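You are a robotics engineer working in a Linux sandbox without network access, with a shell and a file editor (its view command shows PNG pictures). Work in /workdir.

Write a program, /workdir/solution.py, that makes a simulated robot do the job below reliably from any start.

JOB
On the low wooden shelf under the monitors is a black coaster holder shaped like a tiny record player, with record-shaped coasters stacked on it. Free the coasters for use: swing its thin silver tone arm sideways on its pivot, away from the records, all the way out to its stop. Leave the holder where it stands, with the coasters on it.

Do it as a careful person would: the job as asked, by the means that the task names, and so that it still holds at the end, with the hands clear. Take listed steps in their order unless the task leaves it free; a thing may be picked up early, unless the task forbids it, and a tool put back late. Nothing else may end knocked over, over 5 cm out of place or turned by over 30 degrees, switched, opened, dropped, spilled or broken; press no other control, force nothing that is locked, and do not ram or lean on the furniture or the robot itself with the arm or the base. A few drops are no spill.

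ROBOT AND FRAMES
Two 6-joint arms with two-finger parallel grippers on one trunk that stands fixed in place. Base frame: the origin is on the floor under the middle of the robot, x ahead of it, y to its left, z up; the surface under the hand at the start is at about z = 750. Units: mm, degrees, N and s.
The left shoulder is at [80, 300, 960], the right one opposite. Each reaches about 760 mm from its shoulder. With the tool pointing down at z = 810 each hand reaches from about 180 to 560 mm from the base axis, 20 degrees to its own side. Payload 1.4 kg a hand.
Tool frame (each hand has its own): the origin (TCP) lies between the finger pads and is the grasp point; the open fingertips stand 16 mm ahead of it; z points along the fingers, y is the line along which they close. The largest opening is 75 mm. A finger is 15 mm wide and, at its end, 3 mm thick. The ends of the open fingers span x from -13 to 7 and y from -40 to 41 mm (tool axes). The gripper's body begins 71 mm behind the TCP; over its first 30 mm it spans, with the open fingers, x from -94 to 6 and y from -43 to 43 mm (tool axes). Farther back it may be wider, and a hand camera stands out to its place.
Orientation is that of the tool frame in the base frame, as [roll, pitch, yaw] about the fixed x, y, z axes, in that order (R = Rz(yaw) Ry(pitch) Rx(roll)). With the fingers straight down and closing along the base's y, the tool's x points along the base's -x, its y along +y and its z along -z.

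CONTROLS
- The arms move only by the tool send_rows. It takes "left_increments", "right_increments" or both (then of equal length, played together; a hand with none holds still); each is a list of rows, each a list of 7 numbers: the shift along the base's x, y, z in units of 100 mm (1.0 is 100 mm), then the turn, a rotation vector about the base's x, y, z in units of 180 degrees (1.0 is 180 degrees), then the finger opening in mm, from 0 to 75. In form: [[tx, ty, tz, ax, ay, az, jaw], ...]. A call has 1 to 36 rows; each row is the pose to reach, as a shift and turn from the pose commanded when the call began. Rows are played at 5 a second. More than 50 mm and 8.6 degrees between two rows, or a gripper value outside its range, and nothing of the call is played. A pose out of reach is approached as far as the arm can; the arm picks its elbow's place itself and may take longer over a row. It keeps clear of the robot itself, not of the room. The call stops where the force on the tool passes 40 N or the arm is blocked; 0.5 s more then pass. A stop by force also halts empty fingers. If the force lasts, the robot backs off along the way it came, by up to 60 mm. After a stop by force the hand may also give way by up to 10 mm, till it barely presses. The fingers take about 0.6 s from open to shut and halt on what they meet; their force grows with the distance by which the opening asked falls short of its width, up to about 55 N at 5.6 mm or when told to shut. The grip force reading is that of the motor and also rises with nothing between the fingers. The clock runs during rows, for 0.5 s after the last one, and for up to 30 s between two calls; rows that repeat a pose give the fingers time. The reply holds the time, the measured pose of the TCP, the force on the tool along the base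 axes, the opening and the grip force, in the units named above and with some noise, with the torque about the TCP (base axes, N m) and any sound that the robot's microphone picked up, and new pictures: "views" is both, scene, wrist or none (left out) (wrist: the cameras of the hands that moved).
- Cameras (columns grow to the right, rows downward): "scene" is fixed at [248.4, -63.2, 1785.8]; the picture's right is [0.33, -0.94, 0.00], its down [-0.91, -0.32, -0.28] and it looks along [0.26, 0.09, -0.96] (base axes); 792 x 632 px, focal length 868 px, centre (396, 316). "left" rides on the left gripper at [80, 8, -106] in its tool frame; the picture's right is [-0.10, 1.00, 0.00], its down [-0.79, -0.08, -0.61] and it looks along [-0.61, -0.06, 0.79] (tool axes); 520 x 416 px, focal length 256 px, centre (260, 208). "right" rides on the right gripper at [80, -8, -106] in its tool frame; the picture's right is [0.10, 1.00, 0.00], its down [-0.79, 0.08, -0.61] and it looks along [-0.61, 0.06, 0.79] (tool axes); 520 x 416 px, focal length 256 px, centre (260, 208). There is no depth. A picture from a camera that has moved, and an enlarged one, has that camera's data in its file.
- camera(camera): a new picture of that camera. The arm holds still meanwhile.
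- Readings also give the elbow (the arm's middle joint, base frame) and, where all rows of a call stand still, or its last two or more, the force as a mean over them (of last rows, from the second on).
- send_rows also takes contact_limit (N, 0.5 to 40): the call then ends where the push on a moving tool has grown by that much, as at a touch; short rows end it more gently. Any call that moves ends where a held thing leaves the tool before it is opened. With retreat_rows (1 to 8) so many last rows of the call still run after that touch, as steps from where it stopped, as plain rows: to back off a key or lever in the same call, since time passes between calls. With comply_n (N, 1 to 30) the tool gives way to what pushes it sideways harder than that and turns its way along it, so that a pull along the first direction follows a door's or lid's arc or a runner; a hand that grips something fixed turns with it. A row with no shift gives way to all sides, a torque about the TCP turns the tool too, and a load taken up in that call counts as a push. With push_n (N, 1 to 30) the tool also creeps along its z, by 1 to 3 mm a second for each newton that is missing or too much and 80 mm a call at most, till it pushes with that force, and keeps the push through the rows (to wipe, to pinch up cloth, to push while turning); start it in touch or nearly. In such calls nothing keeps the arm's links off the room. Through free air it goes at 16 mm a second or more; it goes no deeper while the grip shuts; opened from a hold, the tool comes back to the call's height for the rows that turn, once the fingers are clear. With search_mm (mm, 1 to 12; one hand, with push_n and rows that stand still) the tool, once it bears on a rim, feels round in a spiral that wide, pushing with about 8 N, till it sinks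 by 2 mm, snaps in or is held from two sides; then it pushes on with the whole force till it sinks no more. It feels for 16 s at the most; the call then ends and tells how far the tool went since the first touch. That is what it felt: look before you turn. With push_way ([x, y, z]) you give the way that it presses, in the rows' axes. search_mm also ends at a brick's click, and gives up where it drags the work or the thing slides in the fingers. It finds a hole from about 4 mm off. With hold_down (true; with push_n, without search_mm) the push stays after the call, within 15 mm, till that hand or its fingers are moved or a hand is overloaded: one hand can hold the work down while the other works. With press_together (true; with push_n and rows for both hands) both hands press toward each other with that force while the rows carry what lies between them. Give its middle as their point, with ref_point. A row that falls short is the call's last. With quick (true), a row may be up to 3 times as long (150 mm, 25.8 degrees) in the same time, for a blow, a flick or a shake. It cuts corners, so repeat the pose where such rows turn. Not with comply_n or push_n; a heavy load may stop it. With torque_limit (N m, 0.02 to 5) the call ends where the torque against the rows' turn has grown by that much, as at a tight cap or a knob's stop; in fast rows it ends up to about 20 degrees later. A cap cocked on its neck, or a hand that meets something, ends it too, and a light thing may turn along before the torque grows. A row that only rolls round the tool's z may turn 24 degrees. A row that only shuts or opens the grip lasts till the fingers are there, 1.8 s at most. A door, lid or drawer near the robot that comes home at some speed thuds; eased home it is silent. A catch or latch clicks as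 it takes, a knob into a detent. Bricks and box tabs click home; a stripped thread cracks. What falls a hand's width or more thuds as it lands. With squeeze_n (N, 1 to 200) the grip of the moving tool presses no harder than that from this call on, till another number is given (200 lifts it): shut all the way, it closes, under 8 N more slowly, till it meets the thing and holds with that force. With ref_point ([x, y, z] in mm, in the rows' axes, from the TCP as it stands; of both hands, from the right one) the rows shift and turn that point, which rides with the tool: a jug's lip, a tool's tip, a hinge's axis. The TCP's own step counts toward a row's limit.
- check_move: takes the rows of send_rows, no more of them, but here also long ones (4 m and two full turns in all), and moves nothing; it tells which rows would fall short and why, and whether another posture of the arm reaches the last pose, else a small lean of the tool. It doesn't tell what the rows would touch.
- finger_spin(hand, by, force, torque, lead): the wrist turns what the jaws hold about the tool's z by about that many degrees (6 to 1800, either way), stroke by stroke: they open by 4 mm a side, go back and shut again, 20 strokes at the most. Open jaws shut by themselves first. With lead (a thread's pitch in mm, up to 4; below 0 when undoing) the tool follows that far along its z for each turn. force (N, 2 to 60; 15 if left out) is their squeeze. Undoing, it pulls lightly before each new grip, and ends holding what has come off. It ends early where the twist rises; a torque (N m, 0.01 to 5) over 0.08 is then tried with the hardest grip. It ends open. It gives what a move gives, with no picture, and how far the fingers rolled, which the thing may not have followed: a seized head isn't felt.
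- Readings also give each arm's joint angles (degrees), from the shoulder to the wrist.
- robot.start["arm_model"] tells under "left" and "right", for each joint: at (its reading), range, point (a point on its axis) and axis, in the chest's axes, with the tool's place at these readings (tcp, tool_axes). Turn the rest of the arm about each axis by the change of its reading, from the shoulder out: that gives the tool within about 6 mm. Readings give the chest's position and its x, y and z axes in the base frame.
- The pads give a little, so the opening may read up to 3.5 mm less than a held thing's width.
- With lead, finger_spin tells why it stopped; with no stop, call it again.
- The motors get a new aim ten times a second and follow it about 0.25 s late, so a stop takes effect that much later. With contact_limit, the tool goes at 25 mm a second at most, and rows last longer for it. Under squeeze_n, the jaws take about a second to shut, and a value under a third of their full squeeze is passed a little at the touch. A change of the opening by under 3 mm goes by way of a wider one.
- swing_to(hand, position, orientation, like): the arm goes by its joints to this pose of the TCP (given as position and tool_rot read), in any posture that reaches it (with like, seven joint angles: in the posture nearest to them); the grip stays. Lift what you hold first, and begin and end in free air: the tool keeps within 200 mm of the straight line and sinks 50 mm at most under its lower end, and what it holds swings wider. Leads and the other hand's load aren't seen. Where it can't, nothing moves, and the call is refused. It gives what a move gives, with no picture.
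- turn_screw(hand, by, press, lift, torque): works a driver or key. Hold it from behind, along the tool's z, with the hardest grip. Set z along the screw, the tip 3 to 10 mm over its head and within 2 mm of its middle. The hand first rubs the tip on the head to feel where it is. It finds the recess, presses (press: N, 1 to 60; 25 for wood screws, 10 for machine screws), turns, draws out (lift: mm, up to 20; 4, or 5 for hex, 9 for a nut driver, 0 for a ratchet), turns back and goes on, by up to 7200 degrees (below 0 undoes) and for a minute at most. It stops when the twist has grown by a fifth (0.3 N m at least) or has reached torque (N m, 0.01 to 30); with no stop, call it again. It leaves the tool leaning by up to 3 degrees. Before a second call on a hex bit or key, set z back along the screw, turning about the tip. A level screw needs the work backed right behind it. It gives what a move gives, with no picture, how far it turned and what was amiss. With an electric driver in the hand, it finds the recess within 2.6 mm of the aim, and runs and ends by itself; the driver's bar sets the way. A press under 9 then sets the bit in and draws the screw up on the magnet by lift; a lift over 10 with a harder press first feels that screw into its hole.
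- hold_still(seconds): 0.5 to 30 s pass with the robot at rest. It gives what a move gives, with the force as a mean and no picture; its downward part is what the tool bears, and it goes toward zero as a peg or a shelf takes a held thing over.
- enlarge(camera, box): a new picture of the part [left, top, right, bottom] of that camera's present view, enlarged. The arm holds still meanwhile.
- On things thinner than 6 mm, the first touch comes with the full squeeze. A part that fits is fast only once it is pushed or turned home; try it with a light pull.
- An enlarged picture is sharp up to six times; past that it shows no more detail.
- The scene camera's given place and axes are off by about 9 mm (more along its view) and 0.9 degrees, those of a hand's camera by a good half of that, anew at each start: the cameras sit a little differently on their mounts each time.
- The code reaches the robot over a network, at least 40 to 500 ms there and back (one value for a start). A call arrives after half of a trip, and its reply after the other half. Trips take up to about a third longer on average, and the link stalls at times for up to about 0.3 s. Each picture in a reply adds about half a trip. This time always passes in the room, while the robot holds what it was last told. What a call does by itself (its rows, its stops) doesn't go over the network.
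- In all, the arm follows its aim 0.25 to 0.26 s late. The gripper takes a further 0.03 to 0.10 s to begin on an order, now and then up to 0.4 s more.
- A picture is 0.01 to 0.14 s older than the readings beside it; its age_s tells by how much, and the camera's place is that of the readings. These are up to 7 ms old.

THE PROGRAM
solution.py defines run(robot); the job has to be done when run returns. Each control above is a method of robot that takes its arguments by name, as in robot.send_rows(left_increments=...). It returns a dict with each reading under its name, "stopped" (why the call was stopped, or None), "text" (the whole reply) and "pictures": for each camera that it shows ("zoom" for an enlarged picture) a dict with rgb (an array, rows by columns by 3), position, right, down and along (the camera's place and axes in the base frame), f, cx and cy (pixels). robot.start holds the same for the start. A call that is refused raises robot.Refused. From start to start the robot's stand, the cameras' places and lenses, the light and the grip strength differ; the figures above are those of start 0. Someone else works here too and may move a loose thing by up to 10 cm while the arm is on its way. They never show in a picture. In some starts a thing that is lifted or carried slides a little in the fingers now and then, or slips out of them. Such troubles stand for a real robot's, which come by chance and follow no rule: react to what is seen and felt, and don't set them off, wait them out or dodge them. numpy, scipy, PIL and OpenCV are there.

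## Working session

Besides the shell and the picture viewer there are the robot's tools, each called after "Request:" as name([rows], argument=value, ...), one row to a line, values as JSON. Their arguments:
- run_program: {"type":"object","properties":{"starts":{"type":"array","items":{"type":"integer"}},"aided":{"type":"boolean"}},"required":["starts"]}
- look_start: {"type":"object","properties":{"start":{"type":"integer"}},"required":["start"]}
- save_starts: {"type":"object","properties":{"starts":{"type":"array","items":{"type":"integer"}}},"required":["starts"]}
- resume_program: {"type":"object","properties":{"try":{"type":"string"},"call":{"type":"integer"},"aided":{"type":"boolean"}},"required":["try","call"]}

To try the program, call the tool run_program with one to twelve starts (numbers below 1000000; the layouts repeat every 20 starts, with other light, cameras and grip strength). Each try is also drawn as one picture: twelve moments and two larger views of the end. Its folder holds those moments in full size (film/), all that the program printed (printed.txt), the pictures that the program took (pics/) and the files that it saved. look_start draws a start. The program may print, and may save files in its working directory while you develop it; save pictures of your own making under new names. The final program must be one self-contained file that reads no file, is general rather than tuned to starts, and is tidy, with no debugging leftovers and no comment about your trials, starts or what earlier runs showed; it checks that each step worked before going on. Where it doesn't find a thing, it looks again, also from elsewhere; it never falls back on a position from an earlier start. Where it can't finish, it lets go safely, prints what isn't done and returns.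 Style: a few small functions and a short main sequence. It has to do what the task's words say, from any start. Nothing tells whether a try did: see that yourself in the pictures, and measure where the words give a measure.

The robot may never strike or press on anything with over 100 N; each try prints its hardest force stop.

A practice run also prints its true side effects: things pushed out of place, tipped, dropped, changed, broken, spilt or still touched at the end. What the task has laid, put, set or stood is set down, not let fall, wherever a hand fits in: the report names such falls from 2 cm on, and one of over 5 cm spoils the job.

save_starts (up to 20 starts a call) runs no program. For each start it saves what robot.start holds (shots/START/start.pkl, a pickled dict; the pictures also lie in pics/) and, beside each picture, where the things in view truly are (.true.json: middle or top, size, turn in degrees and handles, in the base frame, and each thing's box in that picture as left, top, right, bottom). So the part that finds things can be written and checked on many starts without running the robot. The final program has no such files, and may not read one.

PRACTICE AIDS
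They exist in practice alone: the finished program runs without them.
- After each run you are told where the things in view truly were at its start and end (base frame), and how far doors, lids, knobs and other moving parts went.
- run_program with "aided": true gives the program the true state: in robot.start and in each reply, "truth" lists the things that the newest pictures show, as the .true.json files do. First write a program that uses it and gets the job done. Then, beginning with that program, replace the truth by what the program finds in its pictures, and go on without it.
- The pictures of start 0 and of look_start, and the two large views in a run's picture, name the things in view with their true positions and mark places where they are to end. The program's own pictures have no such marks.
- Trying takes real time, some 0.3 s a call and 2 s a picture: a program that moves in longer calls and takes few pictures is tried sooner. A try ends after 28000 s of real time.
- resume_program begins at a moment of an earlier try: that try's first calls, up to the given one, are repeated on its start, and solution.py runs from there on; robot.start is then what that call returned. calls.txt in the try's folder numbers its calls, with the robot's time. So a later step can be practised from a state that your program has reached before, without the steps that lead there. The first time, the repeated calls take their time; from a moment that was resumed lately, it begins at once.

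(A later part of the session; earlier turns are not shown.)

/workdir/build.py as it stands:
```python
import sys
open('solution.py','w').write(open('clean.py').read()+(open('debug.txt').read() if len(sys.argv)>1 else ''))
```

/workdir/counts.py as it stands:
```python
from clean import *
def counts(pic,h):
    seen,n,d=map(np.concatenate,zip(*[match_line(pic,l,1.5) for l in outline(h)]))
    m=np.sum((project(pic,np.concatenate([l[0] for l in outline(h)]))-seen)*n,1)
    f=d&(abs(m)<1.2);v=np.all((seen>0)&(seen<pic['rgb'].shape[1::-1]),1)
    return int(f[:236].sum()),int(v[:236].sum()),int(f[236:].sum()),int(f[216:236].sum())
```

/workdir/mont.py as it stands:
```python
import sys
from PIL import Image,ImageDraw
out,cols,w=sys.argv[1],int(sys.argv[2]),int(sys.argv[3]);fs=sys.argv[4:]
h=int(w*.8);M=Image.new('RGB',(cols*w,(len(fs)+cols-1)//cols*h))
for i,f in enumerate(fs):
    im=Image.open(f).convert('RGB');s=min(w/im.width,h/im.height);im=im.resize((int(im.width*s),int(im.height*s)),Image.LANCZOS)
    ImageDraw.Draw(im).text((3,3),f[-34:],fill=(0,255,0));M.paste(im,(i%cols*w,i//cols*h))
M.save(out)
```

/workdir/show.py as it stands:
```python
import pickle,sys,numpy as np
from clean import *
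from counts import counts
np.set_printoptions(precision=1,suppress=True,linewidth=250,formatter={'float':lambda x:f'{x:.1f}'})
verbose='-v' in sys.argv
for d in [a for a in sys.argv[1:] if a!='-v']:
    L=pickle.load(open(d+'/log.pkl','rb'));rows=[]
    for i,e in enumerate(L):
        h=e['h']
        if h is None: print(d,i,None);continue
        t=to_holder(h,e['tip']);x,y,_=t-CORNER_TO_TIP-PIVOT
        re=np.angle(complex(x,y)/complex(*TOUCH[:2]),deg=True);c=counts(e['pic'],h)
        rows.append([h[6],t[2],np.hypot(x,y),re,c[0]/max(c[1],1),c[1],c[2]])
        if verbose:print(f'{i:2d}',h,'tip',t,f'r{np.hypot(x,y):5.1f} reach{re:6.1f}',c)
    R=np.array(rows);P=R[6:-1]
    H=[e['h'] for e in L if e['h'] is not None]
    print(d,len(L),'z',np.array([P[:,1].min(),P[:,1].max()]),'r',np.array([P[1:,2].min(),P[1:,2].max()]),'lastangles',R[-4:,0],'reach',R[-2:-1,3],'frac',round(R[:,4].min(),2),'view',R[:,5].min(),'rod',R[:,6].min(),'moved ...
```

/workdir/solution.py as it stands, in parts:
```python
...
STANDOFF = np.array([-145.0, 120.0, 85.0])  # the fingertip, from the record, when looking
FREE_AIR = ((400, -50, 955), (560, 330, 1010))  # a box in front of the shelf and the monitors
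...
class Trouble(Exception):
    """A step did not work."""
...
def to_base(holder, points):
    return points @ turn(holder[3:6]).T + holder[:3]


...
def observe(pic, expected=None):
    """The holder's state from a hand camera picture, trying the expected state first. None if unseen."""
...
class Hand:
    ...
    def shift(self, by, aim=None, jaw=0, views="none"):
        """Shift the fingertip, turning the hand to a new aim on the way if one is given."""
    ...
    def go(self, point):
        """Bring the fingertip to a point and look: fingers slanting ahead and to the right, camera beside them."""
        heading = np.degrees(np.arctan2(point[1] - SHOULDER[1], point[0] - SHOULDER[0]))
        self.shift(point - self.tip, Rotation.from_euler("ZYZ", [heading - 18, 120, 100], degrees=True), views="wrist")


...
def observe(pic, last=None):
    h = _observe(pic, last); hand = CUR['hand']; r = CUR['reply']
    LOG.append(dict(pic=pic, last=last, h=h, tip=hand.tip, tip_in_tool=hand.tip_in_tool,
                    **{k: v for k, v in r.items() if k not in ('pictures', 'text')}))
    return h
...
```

Request:
run_program(starts=[1,27,44,109,233,350])

```text
start 1: the program ran to its end; ended at 54 s after 36 calls; force stops 0; side effects: none; picture: runs/009_start1/film.png
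truly, at the start (base frame, mm): tone arm middle [660.0, -3.0, 902.0], turned to 0.0 degrees (shut 0.0, open 75.0); cord sleeve middle [366.0, 349.0, 758.0], turned -87.0 degrees; headphone lead middle [453.0, 353.0, 758.0]; keyboard keypad enter key middle [437.0, -209.0, 759.0], slid to -0.0 (shut 0.0, open 2.0); keyboard keypad dot key middle [429.0, -190.0, 759.0], slid to -0.0 (shut 0.0, open 2.0); keyboard keypad plus key middle [474.0, -211.0, 759.0], slid to -0.0 (shut 0.0, open 2.0); keyboard keypad three key middle [447.0, -191.0, 759.0], slid to -0.0 (shut 0.0, open 2.0); upright mouse middle [498.0, -395.0, 792.0], turned -102.0 degrees; mouse mat middle [496.0, -363.0, 751.0], turned -94.0 degrees; keyboard keypad six key middle [466.0, -192.0, 759.0], slid to -0.0 (shut 0.0, open 2.0); keyboard control key middle [450.0, 184.0, 759.0], slid to -0.0 (shut 0.0, open 2.0); keyboard keypad minus key middle [502.0, -213.0, 759.0], slid to -0.0 (shut 0.0, open 2.0); keyboard keypad two key middle [448.0, -173.0, 759.0], slid to -0.0 (shut 0.0, open 2.0); keyboard keypad nine key middle [484.0, -193.0, 759.0], slid to -0.0 (shut 0.0, open 2.0); keyboard keypad zero key middle [430.0, -163.0, 759.0], slid to -0.0 (shut 0.0, open 2.0); keyboard keypad five key middle [467.0, -174.0, 759.0], slid to -0.0 (shut 0.0, open 2.0)
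truly, at the end (base frame, mm): tone arm middle [673.0, -39.0, 902.0], turned to 75.0 degrees (shut 0.0, open 75.0); keyboard keypad enter key middle [437.0, -209.0, 759.0], slid to -0.0 (shut 0.0, open 2.0); keyboard keypad dot key middle [429.0, -190.0, 759.0], slid to -0.0 (shut 0.0, open 2.0); keyboard keypad plus key middle [474.0, -211.0, 759.0], slid to -0.0 (shut 0.0, open 2.0); keyboard keypad three key middle [447.0, -191.0, 759.0], slid to -0.0 (shut 0.0, open 2.0); upright mouse middle [498.0, -395.0, 792.0], turned -102.0 degrees; mouse mat middle [496.0, -363.0, 751.0], turned -94.0 degrees; keyboard keypad six key middle [466.0, -192.0, 759.0], slid to -0.0 (shut 0.0, open 2.0); keyboard keypad minus key middle [502.0, -213.0, 759.0], slid to -0.0 (shut 0.0, open 2.0); keyboard keypad two key middle [448.0, -173.0, 759.0], slid to -0.0 (shut 0.0, open 2.0); keyboard keypad nine key middle [484.0, -193.0, 759.0], slid to -0.0 (shut 0.0, open 2.0); keyboard keypad zero key middle [430.0, -163.0, 759.0], slid to -0.0 (shut 0.0, open 2.0); keyboard keypad five key middle [467.0, -174.0, 759.0], slid to -0.0 (shut 0.0, open 2.0); keyboard play key middle [518.0, -214.0, 759.0], slid to -0.0 (shut 0.0, open 2.0); keyboard keypad eight key middle [485.0, -175.0, 759.0], slid to -0.0 (shut 0.0, open 2.0); keyboard keypad one key middle [449.0, -154.0, 759.0], slid to -0.0 (shut 0.0, open 2.0)
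truly, parts that move: tone arm turns from 0 (shut) to 75 (open) degrees: 0 at the start, 0 to 75 on the way, 75 at the end; keyboard keypad enter key slides from 0 (shut) to 2 (open) mm: -0 at the start, -0 to -0 on the way, -0 at the end; keyboard keypad dot key slides from 0 (shut) to 2 (open) mm: -0 at the start, -0 to -0 on the way, -0 at the end; keyboard keypad plus key slides from 0 (shut) to 2 (open) mm: -0 at the start, -0 to -0 on the way, -0 at the end; keyboard keypad three key slides from 0 (shut) to 2 (open) mm: -0 at the start, -0 to -0 on the way, -0 at the end; keyboard keypad six key slides from 0 (shut) to 2 (open) mm: -0 at the start, -0 to -0 on the way, -0 at the end; keyboard control key slides from 0 (shut) to 2 (open) mm: -0 at the start, -0 to -0 on the way, -0 at the end; keyboard keypad minus key slides from 0 (shut) to 2 (open) mm: -0 at the start, -0 to -0 on the way, -0 at the end
tip [-1.5  1.  10. ]
Done: the tone arm is at its stop (measured 75.0 degrees).

start 27: the program ran to its end; ended at 55 s after 36 calls; force stops 0; side effects: none; picture: runs/009_start27/film.png
truly, at the start (base frame, mm): tone arm middle [660.0, -3.0, 902.0], turned to 0.0 degrees (shut 0.0, open 75.0); cord sleeve middle [366.0, 349.0, 758.0], turned -87.0 degrees; headphone lead middle [453.0, 353.0, 758.0]; keyboard keypad enter key middle [437.0, -209.0, 759.0], slid to -0.0 (shut 0.0, open 2.0); keyboard keypad dot key middle [429.0, -190.0, 759.0], slid to -0.0 (shut 0.0, open 2.0); keyboard keypad plus key middle [474.0, -211.0, 759.0], slid to -0.0 (shut 0.0, open 2.0); upright mouse middle [498.0, -395.0, 792.0], turned -102.0 degrees; keyboard keypad three key middle [447.0, -191.0, 759.0], slid to -0.0 (shut 0.0, open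 2.0); mouse mat middle [496.0, -363.0, 751.0], turned -94.0 degrees; keyboard control key middle [450.0, 184.0, 759.0], slid to -0.0 (shut 0.0, open 2.0); keyboard keypad six key middle [466.0, -192.0, 759.0], slid to -0.0 (shut 0.0, open 2.0); keyboard keypad minus key middle [502.0, -213.0, 759.0], slid to -0.0 (shut 0.0, open 2.0); keyboard keypad nine key middle [484.0, -193.0, 759.0], slid to -0.0 (shut 0.0, open 2.0); keyboard keypad two key middle [448.0, -173.0, 759.0], slid to -0.0 (shut 0.0, open 2.0); keyboard shift key middle [468.0, 176.0, 759.0], slid to -0.0 (shut 0.0, open 2.0); keyboard keypad zero key middle [430.0, -163.0, 759.0], slid to -0.0 (shut 0.0, open 2.0)
truly, at the end (base frame, mm): tone arm middle [674.0, -39.0, 902.0], turned to 75.0 degrees (shut 0.0, open 75.0); keyboard keypad enter key middle [437.0, -209.0, 759.0], slid to -0.0 (shut 0.0, open 2.0); keyboard keypad dot key middle [429.0, -190.0, 759.0], slid to -0.0 (shut 0.0, open 2.0); keyboard keypad plus key middle [474.0, -211.0, 759.0], slid to -0.0 (shut 0.0, open 2.0); upright mouse middle [498.0, -395.0, 792.0], turned -102.0 degrees; keyboard keypad three key middle [447.0, -191.0, 759.0], slid to -0.0 (shut 0.0, open 2.0); mouse mat middle [496.0, -363.0, 751.0], turned -94.0 degrees; keyboard keypad six key middle [466.0, -192.0, 759.0], slid to -0.0 (shut 0.0, open 2.0); keyboard keypad minus key middle [502.0, -213.0, 759.0], slid to -0.0 (shut 0.0, open 2.0); keyboard keypad nine key middle [484.0, -193.0, 759.0], slid to -0.0 (shut 0.0, open 2.0); keyboard keypad two key middle [448.0, -173.0, 759.0], slid to -0.0 (shut 0.0, open 2.0); keyboard keypad zero key middle [430.0, -163.0, 759.0], slid to -0.0 (shut 0.0, open 2.0); keyboard keypad five key middle [467.0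, -174.0, 759.0], slid to -0.0 (shut 0.0, open 2.0); keyboard play key middle [518.0, -214.0, 759.0], slid to -0.0 (shut 0.0, open 2.0); keyboard keypad star key middle [503.0, -194.0, 759.0], slid to -0.0 (shut 0.0, open 2.0); keyboard keypad eight key middle [485.0, -175.0, 759.0], slid to -0.0 (shut 0.0, open 2.0)
truly, parts that move: tone arm turns from 0 (shut) to 75 (open) degrees: 0 at the start, 0 to 75 on the way, 75 at the end; keyboard keypad enter key slides from 0 (shut) to 2 (open) mm: -0 at the start, -0 to -0 on the way, -0 at the end; keyboard keypad dot key slides from 0 (shut) to 2 (open) mm: -0 at the start, -0 to -0 on the way, -0 at the end; keyboard keypad plus key slides from 0 (shut) to 2 (open) mm: -0 at the start, -0 to -0 on the way, -0 at the end; keyboard keypad three key slides from 0 (shut) to 2 (open) mm: -0 at the start, -0 to -0 on the way, -0 at the end; keyboard control key slides from 0 (shut) to 2 (open) mm: -0 at the start, -0 to -0 on the way, -0 at the end; keyboard keypad six key slides from 0 (shut) to 2 (open) mm: -0 at the start, -0 to -0 on the way, -0 at the end; keyboard keypad minus key slides from 0 (shut) to 2 (open) mm: -0 at the start, -0 to -0 on the way, -0 at the end
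tip [ 1.1 -4.3  9.5]
Done: the tone arm is at its stop (measured 75.1 degrees).

start 44: the program ran to its end; ended at 52 s after 37 calls; force stops 0; side effects: none; picture: runs/009_start44/film.png
truly, at the start (base frame, mm): tone arm middle [660.0, -3.0, 902.0], turned to 0.0 degrees (shut 0.0, open 75.0); cord sleeve middle [366.0, 349.0, 758.0], turned -87.0 degrees; headphone lead middle [453.0, 353.0, 758.0]; keyboard keypad enter key middle [437.0, -209.0, 759.0], slid to -0.0 (shut 0.0, open 2.0); keyboard keypad dot key middle [429.0, -190.0, 759.0], slid to -0.0 (shut 0.0, open 2.0); keyboard keypad plus key middle [474.0, -211.0, 759.0], slid to -0.0 (shut 0.0, open 2.0); keyboard keypad three key middle [447.0, -191.0, 759.0], slid to -0.0 (shut 0.0, open 2.0); upright mouse middle [498.0, -395.0, 792.0], turned -102.0 degrees; mouse mat middle [496.0, -363.0, 751.0], turned -94.0 degrees; keyboard keypad six key middle [466.0, -192.0, 759.0], slid to -0.0 (shut 0.0, open 2.0); keyboard control key middle [450.0, 184.0, 759.0], slid to -0.0 (shut 0.0, open 2.0); keyboard keypad two key middle [448.0, -173.0, 759.0], slid to -0.0 (shut 0.0, open 2.0); keyboard keypad nine key middle [484.0, -193.0, 759.0], slid to -0.0 (shut 0.0, open 2.0); keyboard keypad zero key middle [430.0, -163.0, 759.0], slid to -0.0 (shut 0.0, open 2.0); keyboard shift key middle [468.0, 176.0, 759.0], slid to -0.0 (shut 0.0, open 2.0); keyboard keypad five key middle [467.0, -174.0, 759.0], slid to -0.0 (shut 0.0, open 2.0)
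truly, at the end (base frame, mm): tone arm middle [673.0, -39.0, 902.0], turned to 75.0 degrees (shut 0.0, open 75.0); keyboard keypad enter key middle [437.0, -209.0, 759.0], slid to -0.0 (shut 0.0, open 2.0); keyboard keypad dot key middle [429.0, -190.0, 759.0], slid to -0.0 (shut 0.0, open 2.0); keyboard keypad plus key middle [474.0, -211.0, 759.0], slid to -0.0 (shut 0.0, open 2.0); keyboard keypad three key middle [447.0, -191.0, 759.0], slid to -0.0 (shut 0.0, open 2.0); upright mouse middle [498.0, -395.0, 792.0], turned -102.0 degrees; mouse mat middle [496.0, -363.0, 751.0], turned -94.0 degrees; keyboard keypad six key middle [466.0, -192.0, 759.0], slid to -0.0 (shut 0.0, open 2.0); keyboard keypad two key middle [448.0, -173.0, 759.0], slid to -0.0 (shut 0.0, open 2.0); keyboard keypad nine key middle [484.0, -193.0, 759.0], slid to -0.0 (shut 0.0, open 2.0); keyboard keypad zero key middle [430.0, -163.0, 759.0], slid to -0.0 (shut 0.0, open 2.0); keyboard keypad five key middle [467.0, -174.0, 759.0], slid to -0.0 (shut 0.0, open 2.0); keyboard play key middle [518.0, -214.0, 759.0], slid to -0.0 (shut 0.0, open 2.0); keyboard keypad eight key middle [485.0, -175.0, 759.0], slid to -0.0 (shut 0.0, open 2.0); keyboard keypad one key middle [449.0, -154.0, 759.0], slid to -0.0 (shut 0.0, open 2.0); keyboard keypad four key middle [468.0, -155.0, 759.0], slid to -0.0 (shut 0.0, open 2.0)
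truly, parts that move: tone arm turns from 0 (shut) to 75 (open) degrees: 0 at the start, 0 to 75 on the way, 75 at the end; keyboard keypad enter key slides from 0 (shut) to 2 (open) mm: -0 at the start, -0 to -0 on the way, -0 at the end; keyboard keypad dot key slides from 0 (shut) to 2 (open) mm: -0 at the start, -0 to -0 on the way, -0 at the end; keyboard keypad plus key slides from 0 (shut) to 2 (open) mm: -0 at the start, -0 to -0 on the way, -0 at the end; keyboard keypad three key slides from 0 (shut) to 2 (open) mm: -0 at the start, -0 to -0 on the way, -0 at the end; keyboard keypad six key slides from 0 (shut) to 2 (open) mm: -0 at the start, -0 to -0 on the way, -0 at the end; keyboard control key slides from 0 (shut) to 2 (open) mm: -0 at the start, -0 to -0 on the way, -0 at the end; keyboard keypad two key slides from 0 (shut) to 2 (open) mm: -0 at the start, -0 to -0 on the way, -0 at the end
tip [-4.  -1.2 20.7]
Done: the tone arm is at its stop (measured 77.1 degrees).

start 109: the program ran to its end; ended at 56 s after 36 calls; force stops 0; side effects: none; picture: runs/009_start109/film.png
truly, at the start (base frame, mm): tone arm middle [710.0, 47.0, 902.0], turned to 0.0 degrees (shut 0.0, open 75.0); cord sleeve middle [416.0, 399.0, 758.0], turned -87.0 degrees; keyboard control key middle [500.0, 234.0, 759.0], slid to -0.0 (shut 0.0, open 2.0); keyboard function key middle [498.0, 208.0, 759.0], slid to -0.0 (shut 0.0, open 2.0); keyboard shift key middle [518.0, 226.0, 759.0], slid to -0.0 (shut 0.0, open 2.0); upright mouse middle [548.0, -345.0, 792.0], turned -102.0 degrees; headphone lead middle [503.0, 403.0, 758.0]; keyboard alt key middle [497.0, 185.0, 759.0], slid to -0.0 (shut 0.0, open 2.0); upper mouse button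 middle [574.0, -358.0, 813.0], slid to -0.0 (shut 0.0, open 1.0); mouse mat middle [546.0, -313.0, 751.0], turned -94.0 degrees; keyboard caps lock key middle [537.0, 229.0, 759.0], slid to -0.0 (shut 0.0, open 2.0); keyboard z key middle [516.0, 196.0, 759.0], slid to -0.0 (shut 0.0, open 2.0); lower mouse button middle [571.0, -371.0, 791.0], slid to -0.0 (shut 0.0, open 1.0); keyboard a key middle [535.0, 204.0, 759.0], slid to -0.0 (shut 0.0, open 2.0); keyboard keypad enter key middle [487.0, -159.0, 759.0], slid to -0.0 (shut 0.0, open 2.0); keyboard x key middle [515.0, 177.0, 759.0], slid to -0.0 (shut 0.0, open 2.0)
truly, at the end (base frame, mm): tone arm middle [724.0, 11.0, 902.0], turned to 75.0 degrees (shut 0.0, open 75.0); upright mouse middle [548.0, -345.0, 792.0], turned -102.0 degrees; upper mouse button middle [574.0, -358.0, 813.0], slid to -0.0 (shut 0.0, open 1.0); mouse mat middle [546.0, -313.0, 751.0], turned -94.0 degrees; lower mouse button middle [571.0, -371.0, 791.0], slid to -0.0 (shut 0.0, open 1.0); keyboard keypad enter key middle [487.0, -159.0, 759.0], slid to -0.0 (shut 0.0, open 2.0); keyboard keypad dot key middle [479.0, -140.0, 759.0], slid to -0.0 (shut 0.0, open 2.0); record coaster middle [698.0, 91.0, 890.0], turned -79.0 degrees; record coaster middle [698.0, 91.0, 888.0], turned -119.0 degrees; record coaster middle [698.0, 91.0, 885.0], turned -159.0 degrees; keyboard keypad three key middle [497.0, -141.0, 759.0], slid to -0.0 (shut 0.0, open 2.0); keyboard keypad plus key middle [524.0, -161.0, 759.0], slid to -0.0 (shut 0.0, open 2.0); coaster holder middle [696.0, 87.0, 886.0], turned -89.0 degrees; keyboard a key middle [535.0, 204.0, 759.0], slid to -0.0 (shut 0.0, open 2.0); keyboard q key middle [554.0, 208.0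, 759.0], slid to -0.0 (shut 0.0, open 2.0); keyboard caps lock key middle [537.0, 229.0, 759.0], slid to -0.0 (shut 0.0, open 2.0)
truly, parts that move: tone arm turns from 0 (shut) to 75 (open) degrees: 0 at the start, 0 to 75 on the way, 75 at the end; keyboard control key slides from 0 (shut) to 2 (open) mm: -0 at the start, -0 to -0 on the way, -0 at the end; keyboard function key slides from 0 (shut) to 2 (open) mm: -0 at the start, -0 to -0 on the way, -0 at the end; keyboard shift key slides from 0 (shut) to 2 (open) mm: -0 at the start, -0 to -0 on the way, -0 at the end; keyboard alt key slides from 0 (shut) to 2 (open) mm: -0 at the start, -0 to -0 on the way, -0 at the end; upper mouse button slides from 0 (shut) to 1 (open) mm: -0 at the start, -0 to -0 on the way, -0 at the end; keyboard caps lock key slides from 0 (shut) to 2 (open) mm: -0 at the start, -0 to -0 on the way, -0 at the end; keyboard z key slides from 0 (shut) to 2 (open) mm: -0 at the start, -0 to -0 on the way, -0 at the end
tip [-2.4 -1.4 12.8]
Done: the tone arm is at its stop (measured 77.9 degrees).

start 233: the program ran to its end; ended at 52 s after 37 calls; force stops 0; side effects: none; picture: runs/009_start233/film.png
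truly, at the start (base frame, mm): tone arm middle [710.0, -3.0, 902.0], turned to 0.0 degrees (shut 0.0, open 75.0); cord sleeve middle [416.0, 349.0, 758.0], turned -87.0 degrees; headphone lead middle [503.0, 353.0, 758.0]; keyboard keypad enter key middle [487.0, -209.0, 759.0], slid to -0.0 (shut 0.0, open 2.0); keyboard keypad dot key middle [479.0, -190.0, 759.0], slid to -0.0 (shut 0.0, open 2.0); keyboard control key middle [500.0, 184.0, 759.0], slid to -0.0 (shut 0.0, open 2.0); keyboard keypad plus key middle [524.0, -211.0, 759.0], slid to -0.0 (shut 0.0, open 2.0); keyboard keypad zero key middle [480.0, -163.0, 759.0], slid to -0.0 (shut 0.0, open 2.0); keyboard keypad two key middle [498.0, -173.0, 759.0], slid to -0.0 (shut 0.0, open 2.0); upright mouse middle [548.0, -395.0, 792.0], turned -102.0 degrees; mouse mat middle [546.0, -363.0, 751.0], turned -94.0 degrees; keyboard shift key middle [518.0, 176.0, 759.0], slid to -0.0 (shut 0.0, open 2.0); keyboard function key middle [498.0, 158.0, 759.0], slid to -0.0 (shut 0.0, open 2.0); keyboard keypad minus key middle [552.0, -213.0, 759.0], slid to -0.0 (shut 0.0, open 2.0); keyboard keypad one key middle [499.0, -154.0, 759.0], slid to -0.0 (shut 0.0, open 2.0); keyboard caps lock key middle [537.0, 179.0, 759.0], slid to -0.0 (shut 0.0, open 2.0)
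truly, at the end (base frame, mm): tone arm middle [724.0, -39.0, 902.0], turned to 75.0 degrees (shut 0.0, open 75.0); keyboard keypad enter key middle [487.0, -209.0, 759.0], slid to -0.0 (shut 0.0, open 2.0); keyboard keypad dot key middle [479.0, -190.0, 759.0], slid to -0.0 (shut 0.0, open 2.0); keyboard keypad plus key middle [524.0, -211.0, 759.0], slid to -0.0 (shut 0.0, open 2.0); keyboard keypad zero key middle [480.0, -163.0, 759.0], slid to -0.0 (shut 0.0, open 2.0); keyboard keypad two key middle [498.0, -173.0, 759.0], slid to -0.0 (shut 0.0, open 2.0); upright mouse middle [548.0, -395.0, 792.0], turned -102.0 degrees; mouse mat middle [546.0, -363.0, 751.0], turned -94.0 degrees; keyboard keypad nine key middle [534.0, -193.0, 759.0], slid to -0.0 (shut 0.0, open 2.0); keyboard keypad five key middle [517.0, -174.0, 759.0], slid to -0.0 (shut 0.0, open 2.0); keyboard keypad minus key middle [552.0, -213.0, 759.0], slid to -0.0 (shut 0.0, open 2.0); keyboard keypad one key middle [499.0, -154.0, 759.0], slid to -0.0 (shut 0.0, open 2.0); record coaster middle [698.0, 42.0, 890.0], turned -79.0 degrees; record coaster middle [698.0, 42.0, 888.0], turned -119.0 degrees; record coaster middle [698.0, 42.0, 885.0], turned -159.0 degrees; keyboard keypad eight key middle [535.0, -175.0, 759.0], slid to -0.0 (shut 0.0, open 2.0)
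truly, parts that move: tone arm turns from 0 (shut) to 75 (open) degrees: 0 at the start, 0 to 75 on the way, 75 at the end; keyboard keypad enter key slides from 0 (shut) to 2 (open) mm: -0 at the start, -0 to -0 on the way, -0 at the end; keyboard keypad dot key slides from 0 (shut) to 2 (open) mm: -0 at the start, -0 to -0 on the way, -0 at the end; keyboard control key slides from 0 (shut) to 2 (open) mm: -0 at the start, -0 to -0 on the way, -0 at the end; keyboard keypad plus key slides from 0 (shut) to 2 (open) mm: -0 at the start, -0 to -0 on the way, -0 at the end; keyboard keypad zero key slides from 0 (shut) to 2 (open) mm: -0 at the start, -0 to -0 on the way, -0 at the end; keyboard keypad two key slides from 0 (shut) to 2 (open) mm: -0 at the start, -0 to -0 on the way, -0 at the end; keyboard shift key slides from 0 (shut) to 2 (open) mm: -0 at the start, -0 to -0 on the way, -0 at the end
tip [-11.1  11.7  23.5]
Done: the tone arm is at its stop (measured 77.6 degrees).

start 350: the program ran to its end; ended at 53 s after 35 calls; force stops 0; side effects: none; picture: runs/009_start350/film.png
truly, at the start (base frame, mm): tone arm middle [660.0, -3.0, 902.0], turned to 0.0 degrees (shut 0.0, open 75.0); cord sleeve middle [366.0, 349.0, 758.0], turned -87.0 degrees; headphone lead middle [453.0, 353.0, 758.0]; keyboard keypad enter key middle [437.0, -209.0, 759.0], slid to -0.0 (shut 0.0, open 2.0); keyboard keypad dot key middle [429.0, -190.0, 759.0], slid to -0.0 (shut 0.0, open 2.0); keyboard keypad plus key middle [474.0, -211.0, 759.0], slid to -0.0 (shut 0.0, open 2.0); keyboard keypad three key middle [447.0, -191.0, 759.0], slid to -0.0 (shut 0.0, open 2.0); upright mouse middle [498.0, -395.0, 792.0], turned -102.0 degrees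; mouse mat middle [496.0, -363.0, 751.0], turned -94.0 degrees; keyboard control key middle [450.0, 184.0, 759.0], slid to -0.0 (shut 0.0, open 2.0); keyboard keypad six key middle [466.0, -192.0, 759.0], slid to -0.0 (shut 0.0, open 2.0); keyboard keypad minus key middle [502.0, -213.0, 759.0], slid to -0.0 (shut 0.0, open 2.0); keyboard keypad nine key middle [484.0, -193.0, 759.0], slid to -0.0 (shut 0.0, open 2.0); keyboard keypad two key middle [448.0, -173.0, 759.0], slid to -0.0 (shut 0.0, open 2.0); keyboard shift key middle [468.0, 176.0, 759.0], slid to -0.0 (shut 0.0, open 2.0); keyboard keypad zero key middle [430.0, -163.0, 759.0], slid to -0.0 (shut 0.0, open 2.0)
truly, at the end (base frame, mm): tone arm middle [672.0, -38.0, 902.0], turned to 75.0 degrees (shut 0.0, open 75.0); keyboard keypad enter key middle [437.0, -209.0, 759.0], slid to -0.0 (shut 0.0, open 2.0); keyboard keypad dot key middle [429.0, -190.0, 759.0], slid to -0.0 (shut 0.0, open 2.0); keyboard keypad plus key middle [474.0, -211.0, 759.0], slid to -0.0 (shut 0.0, open 2.0); keyboard keypad three key middle [447.0, -191.0, 759.0], slid to -0.0 (shut 0.0, open 2.0); upright mouse middle [498.0, -395.0, 792.0], turned -102.0 degrees; mouse mat middle [496.0, -363.0, 751.0], turned -94.0 degrees; keyboard keypad six key middle [466.0, -192.0, 759.0], slid to -0.0 (shut 0.0, open 2.0); keyboard keypad minus key middle [502.0, -213.0, 759.0], slid to -0.0 (shut 0.0, open 2.0); keyboard keypad nine key middle [484.0, -193.0, 759.0], slid to -0.0 (shut 0.0, open 2.0); keyboard keypad two key middle [448.0, -173.0, 759.0], slid to -0.0 (shut 0.0, open 2.0); keyboard keypad zero key middle [430.0, -163.0, 759.0], slid to -0.0 (shut 0.0, open 2.0); keyboard keypad five key middle [467.0, -174.0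, 759.0], slid to -0.0 (shut 0.0, open 2.0); keyboard play key middle [518.0, -214.0, 759.0], slid to -0.0 (shut 0.0, open 2.0); keyboard keypad star key middle [503.0, -194.0, 759.0], slid to -0.0 (shut 0.0, open 2.0); keyboard keypad eight key middle [485.0, -175.0, 759.0], slid to -0.0 (shut 0.0, open 2.0)
truly, parts that move: tone arm turns from 0 (shut) to 75 (open) degrees: 0 at the start, 0 to 75 on the way, 75 at the end; keyboard keypad enter key slides from 0 (shut) to 2 (open) mm: -0 at the start, -0 to -0 on the way, -0 at the end; keyboard keypad dot key slides from 0 (shut) to 2 (open) mm: -0 at the start, -0 to -0 on the way, -0 at the end; keyboard keypad plus key slides from 0 (shut) to 2 (open) mm: -0 at the start, -0 to -0 on the way, -0 at the end; keyboard keypad three key slides from 0 (shut) to 2 (open) mm: -0 at the start, -0 to -0 on the way, -0 at the end; keyboard control key slides from 0 (shut) to 2 (open) mm: -0 at the start, -0 to -0 on the way, -0 at the end; keyboard keypad six key slides from 0 (shut) to 2 (open) mm: -0 at the start, -0 to -0 on the way, -0 at the end; keyboard keypad minus key slides from 0 (shut) to 2 (open) mm: -0 at the start, -0 to -0 on the way, -0 at the end
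tip [-0.7  4.1 13.8]
Done: the tone arm is at its stop (measured 76.2 degrees).
```

```bash
cd /workdir && python3 show.py runs/009_*; python3 show.py -v runs/009_start350 | tail -8; python3 mont.py m.png 3 560 $(for s in 1 27 44 109 233 350; do ls runs/009_start$s/pics/*_left.png | tail -1; done)
```

```text
runs/009_start1 26 z [4.3 7.1] r [71.8 74.3] lastangles [75.2 74.9 74.8 75.0] reach [74.5] frac 0.88 view 128.0 rod 39.0 moved [2.1 -4.9 0.7]
runs/009_start109 26 z [4.8 10.2] r [71.7 73.8] lastangles [74.2 74.3 74.4 77.9] reach [74.5] frac 0.9 view 128.0 rod 38.0 moved [0.5 -1.9 1.0]
runs/009_start233 27 z [4.9 9.2] r [70.8 73.3] lastangles [76.3 76.1 75.9 77.6] reach [74.9] frac 0.91 view 218.0 rod 34.0 moved [0.1 -0.7 1.4]
runs/009_start27 26 z [6.4 9.9] r [71.4 74.7] lastangles [74.7 74.6 74.7 75.1] reach [75.7] frac 0.92 view 87.0 rod 40.0 moved [2.1 -2.6 2.5]
runs/009_start350 25 z [5.7 9.6] r [71.5 74.0] lastangles [75.5 75.4 75.4 76.2] reach [75.3] frac 0.89 view 134.0 rod 39.0 moved [4.8 -2.0 3.5]
runs/009_start44 27 z [4.5 11.5] r [71.0 74.2] lastangles [75.9 75.3 75.5 77.1] reach [74.6] frac 0.93 view 139.0 rod 37.0 moved [-0.1 -1.6 -0.8]
18 [648.3 35.1 913.3 -0.7 -3.6 -3.4 64.9] tip [-15.9 -94.5 8.0] r 73.8 reach  63.1 (170, 191, 40, 14)
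19 [648.7 35.2 913.0 -0.8 -3.6 -3.2 69.3] tip [-11.7 -99.2 6.5] r 73.4 reach  67.9 (150, 166, 40, 16)
20 [648.7 35.6 912.7 -0.8 -3.6 -3.3 74.4] tip [-5.7 -103.6 8.2] r 71.9 reach  73.7 (131, 143, 40, 15)
21 [648.9 35.6 912.7 -0.9 -3.6 -3.3 75.5] tip [-5.2 -105.2 7.5] r 72.7 reach  74.9 (128, 137, 40, 15)
22 [649.0 35.4 912.7 -0.9 -3.6 -3.2 75.4] tip [-5.1 -105.2 7.6] r 72.6 reach  75.0 (128, 135, 40, 16)
23 [649.1 34.5 912.6 -1.0 -3.6 -2.8 75.4] tip [-4.4 -105.1 7.8] r 72.2 reach  75.3 (125, 134, 40, 14)
24 [647.2 31.3 919.4 0.6 -4.1 -1.3 76.2] tip [-144.1 119.9 102.4] r255.3 reach -14.4 (236, 236, 40, 20)
runs/009_start350 25 z [5.7 9.6] r [71.5 74.0] lastangles [75.5 75.4 75.4 76.2] reach [75.3] frac 0.89 view 134.0 rod 39.0 moved [4.8 -2.0 3.5]
```

View /workdir/m.png

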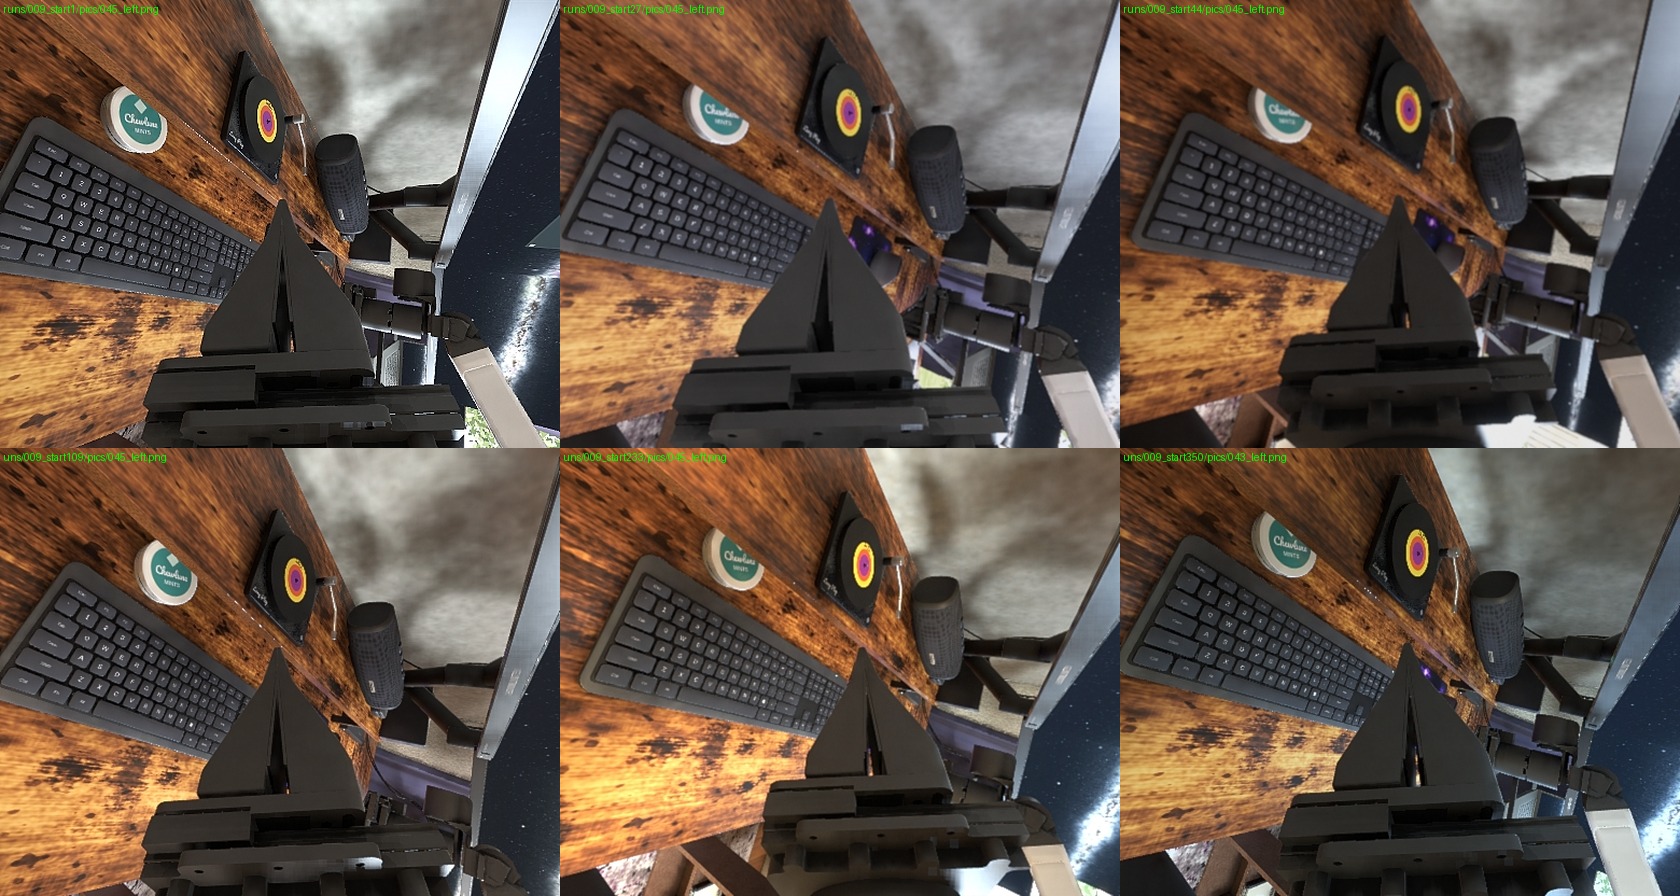

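```bash
cd /workdir && python3 build.py d && cat >> solution.py <<'E'

_swing, _step = swing, step_to
N = [0]
def rough_place(robot):
    return None
def swing(hand, holder):
    N[0] += 1
    print('attempt', N[0], holder)
    if N[0] == 1:
        keep = hand.tip_in_tool
        hand.tip_in_tool = keep + hand.rotation.inv().apply([0, 0, -8.0])
        try:
            return _swing(hand, holder)
        finally:
            hand.tip_in_tool = keep
    return _swing(hand, holder)
def step_to(hand, holder, point, angle):
    h = _step(hand, holder, point, angle)
    if N[0] == 2 and h[6] > 22:
        raise Trouble('injected')
    return h
E
```

```text
(no output)
```

Request:
run_program(starts=[4,9], aided=true)

```text
start 4: the program ran to its end; ended at 82 s after 55 calls; force stops 0; side effects: none; picture: runs/010_start4/film.png
truly, at the start (base frame, mm): tone arm middle [660.0, -3.0, 902.0], turned to 0.0 degrees (shut 0.0, open 75.0); cord sleeve middle [366.0, 349.0, 758.0], turned -87.0 degrees; headphone lead middle [453.0, 353.0, 758.0]; keyboard keypad enter key middle [437.0, -209.0, 759.0], slid to -0.0 (shut 0.0, open 2.0); keyboard keypad dot key middle [429.0, -190.0, 759.0], slid to -0.0 (shut 0.0, open 2.0); keyboard keypad plus key middle [474.0, -211.0, 759.0], slid to -0.0 (shut 0.0, open 2.0); keyboard keypad three key middle [447.0, -191.0, 759.0], slid to -0.0 (shut 0.0, open 2.0); upright mouse middle [498.0, -395.0, 792.0], turned -102.0 degrees; mouse mat middle [496.0, -363.0, 751.0], turned -94.0 degrees; keyboard keypad six key middle [466.0, -192.0, 759.0], slid to -0.0 (shut 0.0, open 2.0); keyboard control key middle [450.0, 184.0, 759.0], slid to -0.0 (shut 0.0, open 2.0); keyboard keypad minus key middle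 [502.0, -213.0, 759.0], slid to -0.0 (shut 0.0, open 2.0); keyboard keypad two key middle [448.0, -173.0, 759.0], slid to -0.0 (shut 0.0, open 2.0); keyboard keypad nine key middle [484.0, -193.0, 759.0], slid to -0.0 (shut 0.0, open 2.0); keyboard keypad zero key middle [430.0, -163.0, 759.0], slid to -0.0 (shut 0.0, open 2.0); keyboard keypad five key middle [467.0, -174.0, 759.0], slid to -0.0 (shut 0.0, open 2.0)
truly, at the end (base frame, mm): tone arm middle [672.0, -38.0, 902.0], turned to 75.0 degrees (shut 0.0, open 75.0); keyboard keypad enter key middle [437.0, -209.0, 759.0], slid to -0.0 (shut 0.0, open 2.0); keyboard keypad dot key middle [429.0, -190.0, 759.0], slid to -0.0 (shut 0.0, open 2.0); keyboard keypad plus key middle [474.0, -211.0, 759.0], slid to -0.0 (shut 0.0, open 2.0); keyboard keypad three key middle [447.0, -191.0, 759.0], slid to -0.0 (shut 0.0, open 2.0); upright mouse middle [498.0, -395.0, 792.0], turned -102.0 degrees; mouse mat middle [496.0, -363.0, 751.0], turned -94.0 degrees; keyboard keypad six key middle [466.0, -192.0, 759.0], slid to -0.0 (shut 0.0, open 2.0); keyboard keypad minus key middle [502.0, -213.0, 759.0], slid to -0.0 (shut 0.0, open 2.0); keyboard keypad two key middle [448.0, -173.0, 759.0], slid to -0.0 (shut 0.0, open 2.0); keyboard keypad nine key middle [484.0, -193.0, 759.0], slid to -0.0 (shut 0.0, open 2.0); keyboard keypad zero key middle [430.0, -163.0, 759.0], slid to -0.0 (shut 0.0, open 2.0); keyboard keypad five key middle [467.0, -174.0, 759.0], slid to -0.0 (shut 0.0, open 2.0); keyboard play key middle [518.0, -214.0, 759.0], slid to -0.0 (shut 0.0, open 2.0); keyboard keypad star key middle [503.0, -194.0, 759.0], slid to -0.0 (shut 0.0, open 2.0); keyboard keypad eight key middle [485.0, -175.0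, 759.0], slid to -0.0 (shut 0.0, open 2.0)
truly, parts that move: tone arm turns from 0 (shut) to 75 (open) degrees: 0 at the start, 0 to 75 on the way, 75 at the end; keyboard keypad enter key slides from 0 (shut) to 2 (open) mm: -0 at the start, -0 to -0 on the way, -0 at the end; keyboard keypad dot key slides from 0 (shut) to 2 (open) mm: -0 at the start, -0 to -0 on the way, -0 at the end; keyboard keypad plus key slides from 0 (shut) to 2 (open) mm: -0 at the start, -0 to -0 on the way, -0 at the end; keyboard keypad three key slides from 0 (shut) to 2 (open) mm: -0 at the start, -0 to -0 on the way, -0 at the end; keyboard keypad six key slides from 0 (shut) to 2 (open) mm: -0 at the start, -0 to -0 on the way, -0 at the end; keyboard control key slides from 0 (shut) to 2 (open) mm: -0 at the start, -0 to -0 on the way, -0 at the end; keyboard keypad minus key slides from 0 (shut) to 2 (open) mm: -0 at the start, -0 to -0 on the way, -0 at the end
tip [ 3.8 -4.3 18.4]
attempt 1 [648.2  37.4 907.1  -2.5  -1.3  -1.3   0. ]
Backing off: the finger is off the tone arm.
attempt 2 [648.5  38.6 907.5  -2.4  -1.3  -1.2  -0.2]
Backing off: injected.
attempt 3 [648.8  38.1 907.2  -2.5  -1.4  -1.4  23. ]
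Done: the tone arm is at its stop (measured 76.3 degrees).

start 9: the program ran to its end; ended at 99 s after 56 calls; force stops 0; side effects: none; picture: runs/010_start9/film.png
truly, at the start (base frame, mm): tone arm middle [710.0, 47.0, 902.0], turned to 0.0 degrees (shut 0.0, open 75.0); cord sleeve middle [416.0, 399.0, 758.0], turned -87.0 degrees; keyboard control key middle [500.0, 234.0, 759.0], slid to -0.0 (shut 0.0, open 2.0); keyboard function key middle [498.0, 208.0, 759.0], slid to -0.0 (shut 0.0, open 2.0); keyboard shift key middle [518.0, 226.0, 759.0], slid to -0.0 (shut 0.0, open 2.0); upright mouse middle [548.0, -345.0, 792.0], turned -102.0 degrees; headphone lead middle [503.0, 403.0, 758.0]; keyboard alt key middle [497.0, 185.0, 759.0], slid to -0.0 (shut 0.0, open 2.0); upper mouse button middle [574.0, -358.0, 813.0], slid to -0.0 (shut 0.0, open 1.0); mouse mat middle [546.0, -313.0, 751.0], turned -94.0 degrees; keyboard caps lock key middle [537.0, 229.0, 759.0], slid to -0.0 (shut 0.0, open 2.0); keyboard z key middle [516.0, 196.0, 759.0], slid to -0.0 (shut 0.0, open 2.0); keyboard keypad enter key middle [487.0, -159.0, 759.0], slid to -0.0 (shut 0.0, open 2.0); keyboard a key middle [535.0, 204.0, 759.0], slid to -0.0 (shut 0.0, open 2.0); keyboard x key middle [515.0, 177.0, 759.0], slid to -0.0 (shut 0.0, open 2.0); keyboard tab key middle [555.0, 231.0, 759.0], slid to -0.0 (shut 0.0, open 2.0)
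truly, at the end (base frame, mm): tone arm middle [723.0, 11.0, 902.0], turned to 75.0 degrees (shut 0.0, open 75.0); upright mouse middle [548.0, -345.0, 792.0], turned -102.0 degrees; upper mouse button middle [574.0, -358.0, 813.0], slid to -0.0 (shut 0.0, open 1.0); mouse mat middle [546.0, -313.0, 751.0], turned -94.0 degrees; keyboard keypad enter key middle [487.0, -159.0, 759.0], slid to -0.0 (shut 0.0, open 2.0); keyboard keypad dot key middle [479.0, -140.0, 759.0], slid to -0.0 (shut 0.0, open 2.0); record coaster middle [698.0, 92.0, 890.0], turned -79.0 degrees; record coaster middle [698.0, 92.0, 888.0], turned -119.0 degrees; record coaster middle [698.0, 92.0, 885.0], turned -159.0 degrees; keyboard keypad three key middle [497.0, -141.0, 759.0], slid to -0.0 (shut 0.0, open 2.0); keyboard keypad plus key middle [524.0, -161.0, 759.0], slid to -0.0 (shut 0.0, open 2.0); coaster holder middle [696.0, 88.0, 886.0], turned -89.0 degrees; keyboard a key middle [535.0, 204.0, 759.0], slid to -0.0 (shut 0.0, open 2.0); keyboard q key middle [554.0, 208.0, 759.0], slid to -0.0 (shut 0.0, open 2.0); keyboard caps lock key middle [537.0, 229.0, 759.0], slid to -0.0 (shut 0.0, open 2.0); keyboard s key middle [534.0, 185.0, 759.0], slid to -0.0 (shut 0.0, open 2.0)
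truly, parts that move: tone arm turns from 0 (shut) to 75 (open) degrees: 0 at the start, 0 to 75 on the way, 75 at the end; keyboard control key slides from 0 (shut) to 2 (open) mm: -0 at the start, -0 to -0 on the way, -0 at the end; keyboard function key slides from 0 (shut) to 2 (open) mm: -0 at the start, -0 to -0 on the way, -0 at the end; keyboard shift key slides from 0 (shut) to 2 (open) mm: -0 at the start, -0 to -0 on the way, -0 at the end; keyboard alt key slides from 0 (shut) to 2 (open) mm: -0 at the start, -0 to -0 on the way, -0 at the end; upper mouse button slides from 0 (shut) to 1 (open) mm: -0 at the start, -0 to -0 on the way, -0 at the end; keyboard caps lock key slides from 0 (shut) to 2 (open) mm: -0 at the start, -0 to -0 on the way, -0 at the end; keyboard z key slides from 0 (shut) to 2 (open) mm: -0 at the start, -0 to -0 on the way, -0 at the end
tip [-1.  -1.5 11.3]
attempt 1 [691.5  84.9 885.8  -1.6   1.1  -2.8   0.1]
Backing off: the finger is off the tone arm.
attempt 2 [691.5  89.2 887.7  -1.5   0.9  -2.4  -0. ]
Backing off: injected.
attempt 3 [692.   88.5 888.1  -1.7   0.9  -3.6  24.2]
Done: the tone arm is at its stop (measured 77.3 degrees).
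```

```bash
cd /workdir && python3 show.py -v runs/010_start9 | awk '{print $1,$8,$10,$11,$12}' | tr '\n' ';' ; python3 build.py d && cat >> solution.py <<'E'

_swing = swing
N = [0]
def swing(hand, holder):
    N[0] += 1
    print('attempt', N[0], holder)
    if N[0] == 1:
        x = -42 if holder[0] < 670 else 28
        now = holder
        for p in ((x - 70, 130, 35), (x - 40, 112, 14), (x - 20, 95, 1), (x - 8, 82, -5), (x - 2, 70, -7)):
            hand.go(to_base(now, np.array(p, float)))
            h = observe(hand.pic, now)
            now = now if h is None else h
        for k in range(1, 5):
            hand.go(to_base(now, np.array((x + 2 * k, 70 - 11 * k, -7.))))
        hand.shift((-6, 10, 25)); hand.shift((-70, 40, 30))
        hand.go(np.clip(holder[:3] + STANDOFF, *FREE_AIR))
    return _swing(hand, holder)
E
```

```text
runs/010_start9    ;runs/010_start9    ;2 0.1] [-212.1 109.7 100.9];3 0.2] [-113.4 65.3 46.3];4 0.2] [-68.6 41.8 37.5];5 0.2] [-50.7 26.9 16.2];6 -0.1] [-34.8 13.2 14.0];7 -0.2] [-27.4 3.0 7.4];8 -0.3] [-21.3 -6.5 7.7];9 -0.2] [-18.9 -17.2 7.9];10 0.0] [-21.1 -23.8 8.0];11 -0.1] [-24.5 -31.3 7.1];12 -0.0] [-148.8 106.0 89.7];13 0.0] [-111.8 70.0 48.9];14 0.1] [-71.3 42.4 35.5];15 -0.0] [-48.6 25.1 19.9];16 -0.2] [-36.7 14.1 12.9];17 0.2] [-26.7 4.6 8.8];18 -0.3] [-22.1 -6.4 7.2];19 8.7] [-19.4 -17.4 5.9];20 14.5] [-21.6 -24.4 5.6];21 19.3] [-24.1 -31.5 5.7];22 23.9] [-28.2 -38.4 3.8];23 24.2] [-151.8 107.2 91.2];24 23.5] [-119.9 39.9 51.4];25 23.6] [-78.6 14.7 36.5];26 24.2] [-58.5 -2.6 18.4];27 23.2] [-43.6 -14.5 12.6];28 23.6] [-35.4 -24.9 8.4];29 23.8] [-29.8 -34.8 7.4];30 26.0] [-27.9 -42.3 7.1];31 31.4] [-29.3 -50.8 6.2];32 37.1] [-26.8 -58.3 7.4];33 42.0] [-27.9 -65.2 8.2];34 47.4] [-24.3 -72.5 7.9];35 53.3] [-23.8 -80.5 7.4];36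 58.9] [-19.8 -87.2 6.9];37 64.1] [-15.0 -93.0 7.3];38 70.0] [-10.5 -99.6 7.1];39 74.2] [-6.6 -103.2 7.5];40 74.8] [-6.8 -103.9 7.8];41 74.7] [-5.8 -104.1 7.5];42 74.4] [-5.9 -104.2 7.4];43 77.3] [-148.7 111.9 93.1];runs/010_start9 252.8] [74.8 74.7 74.4;
```

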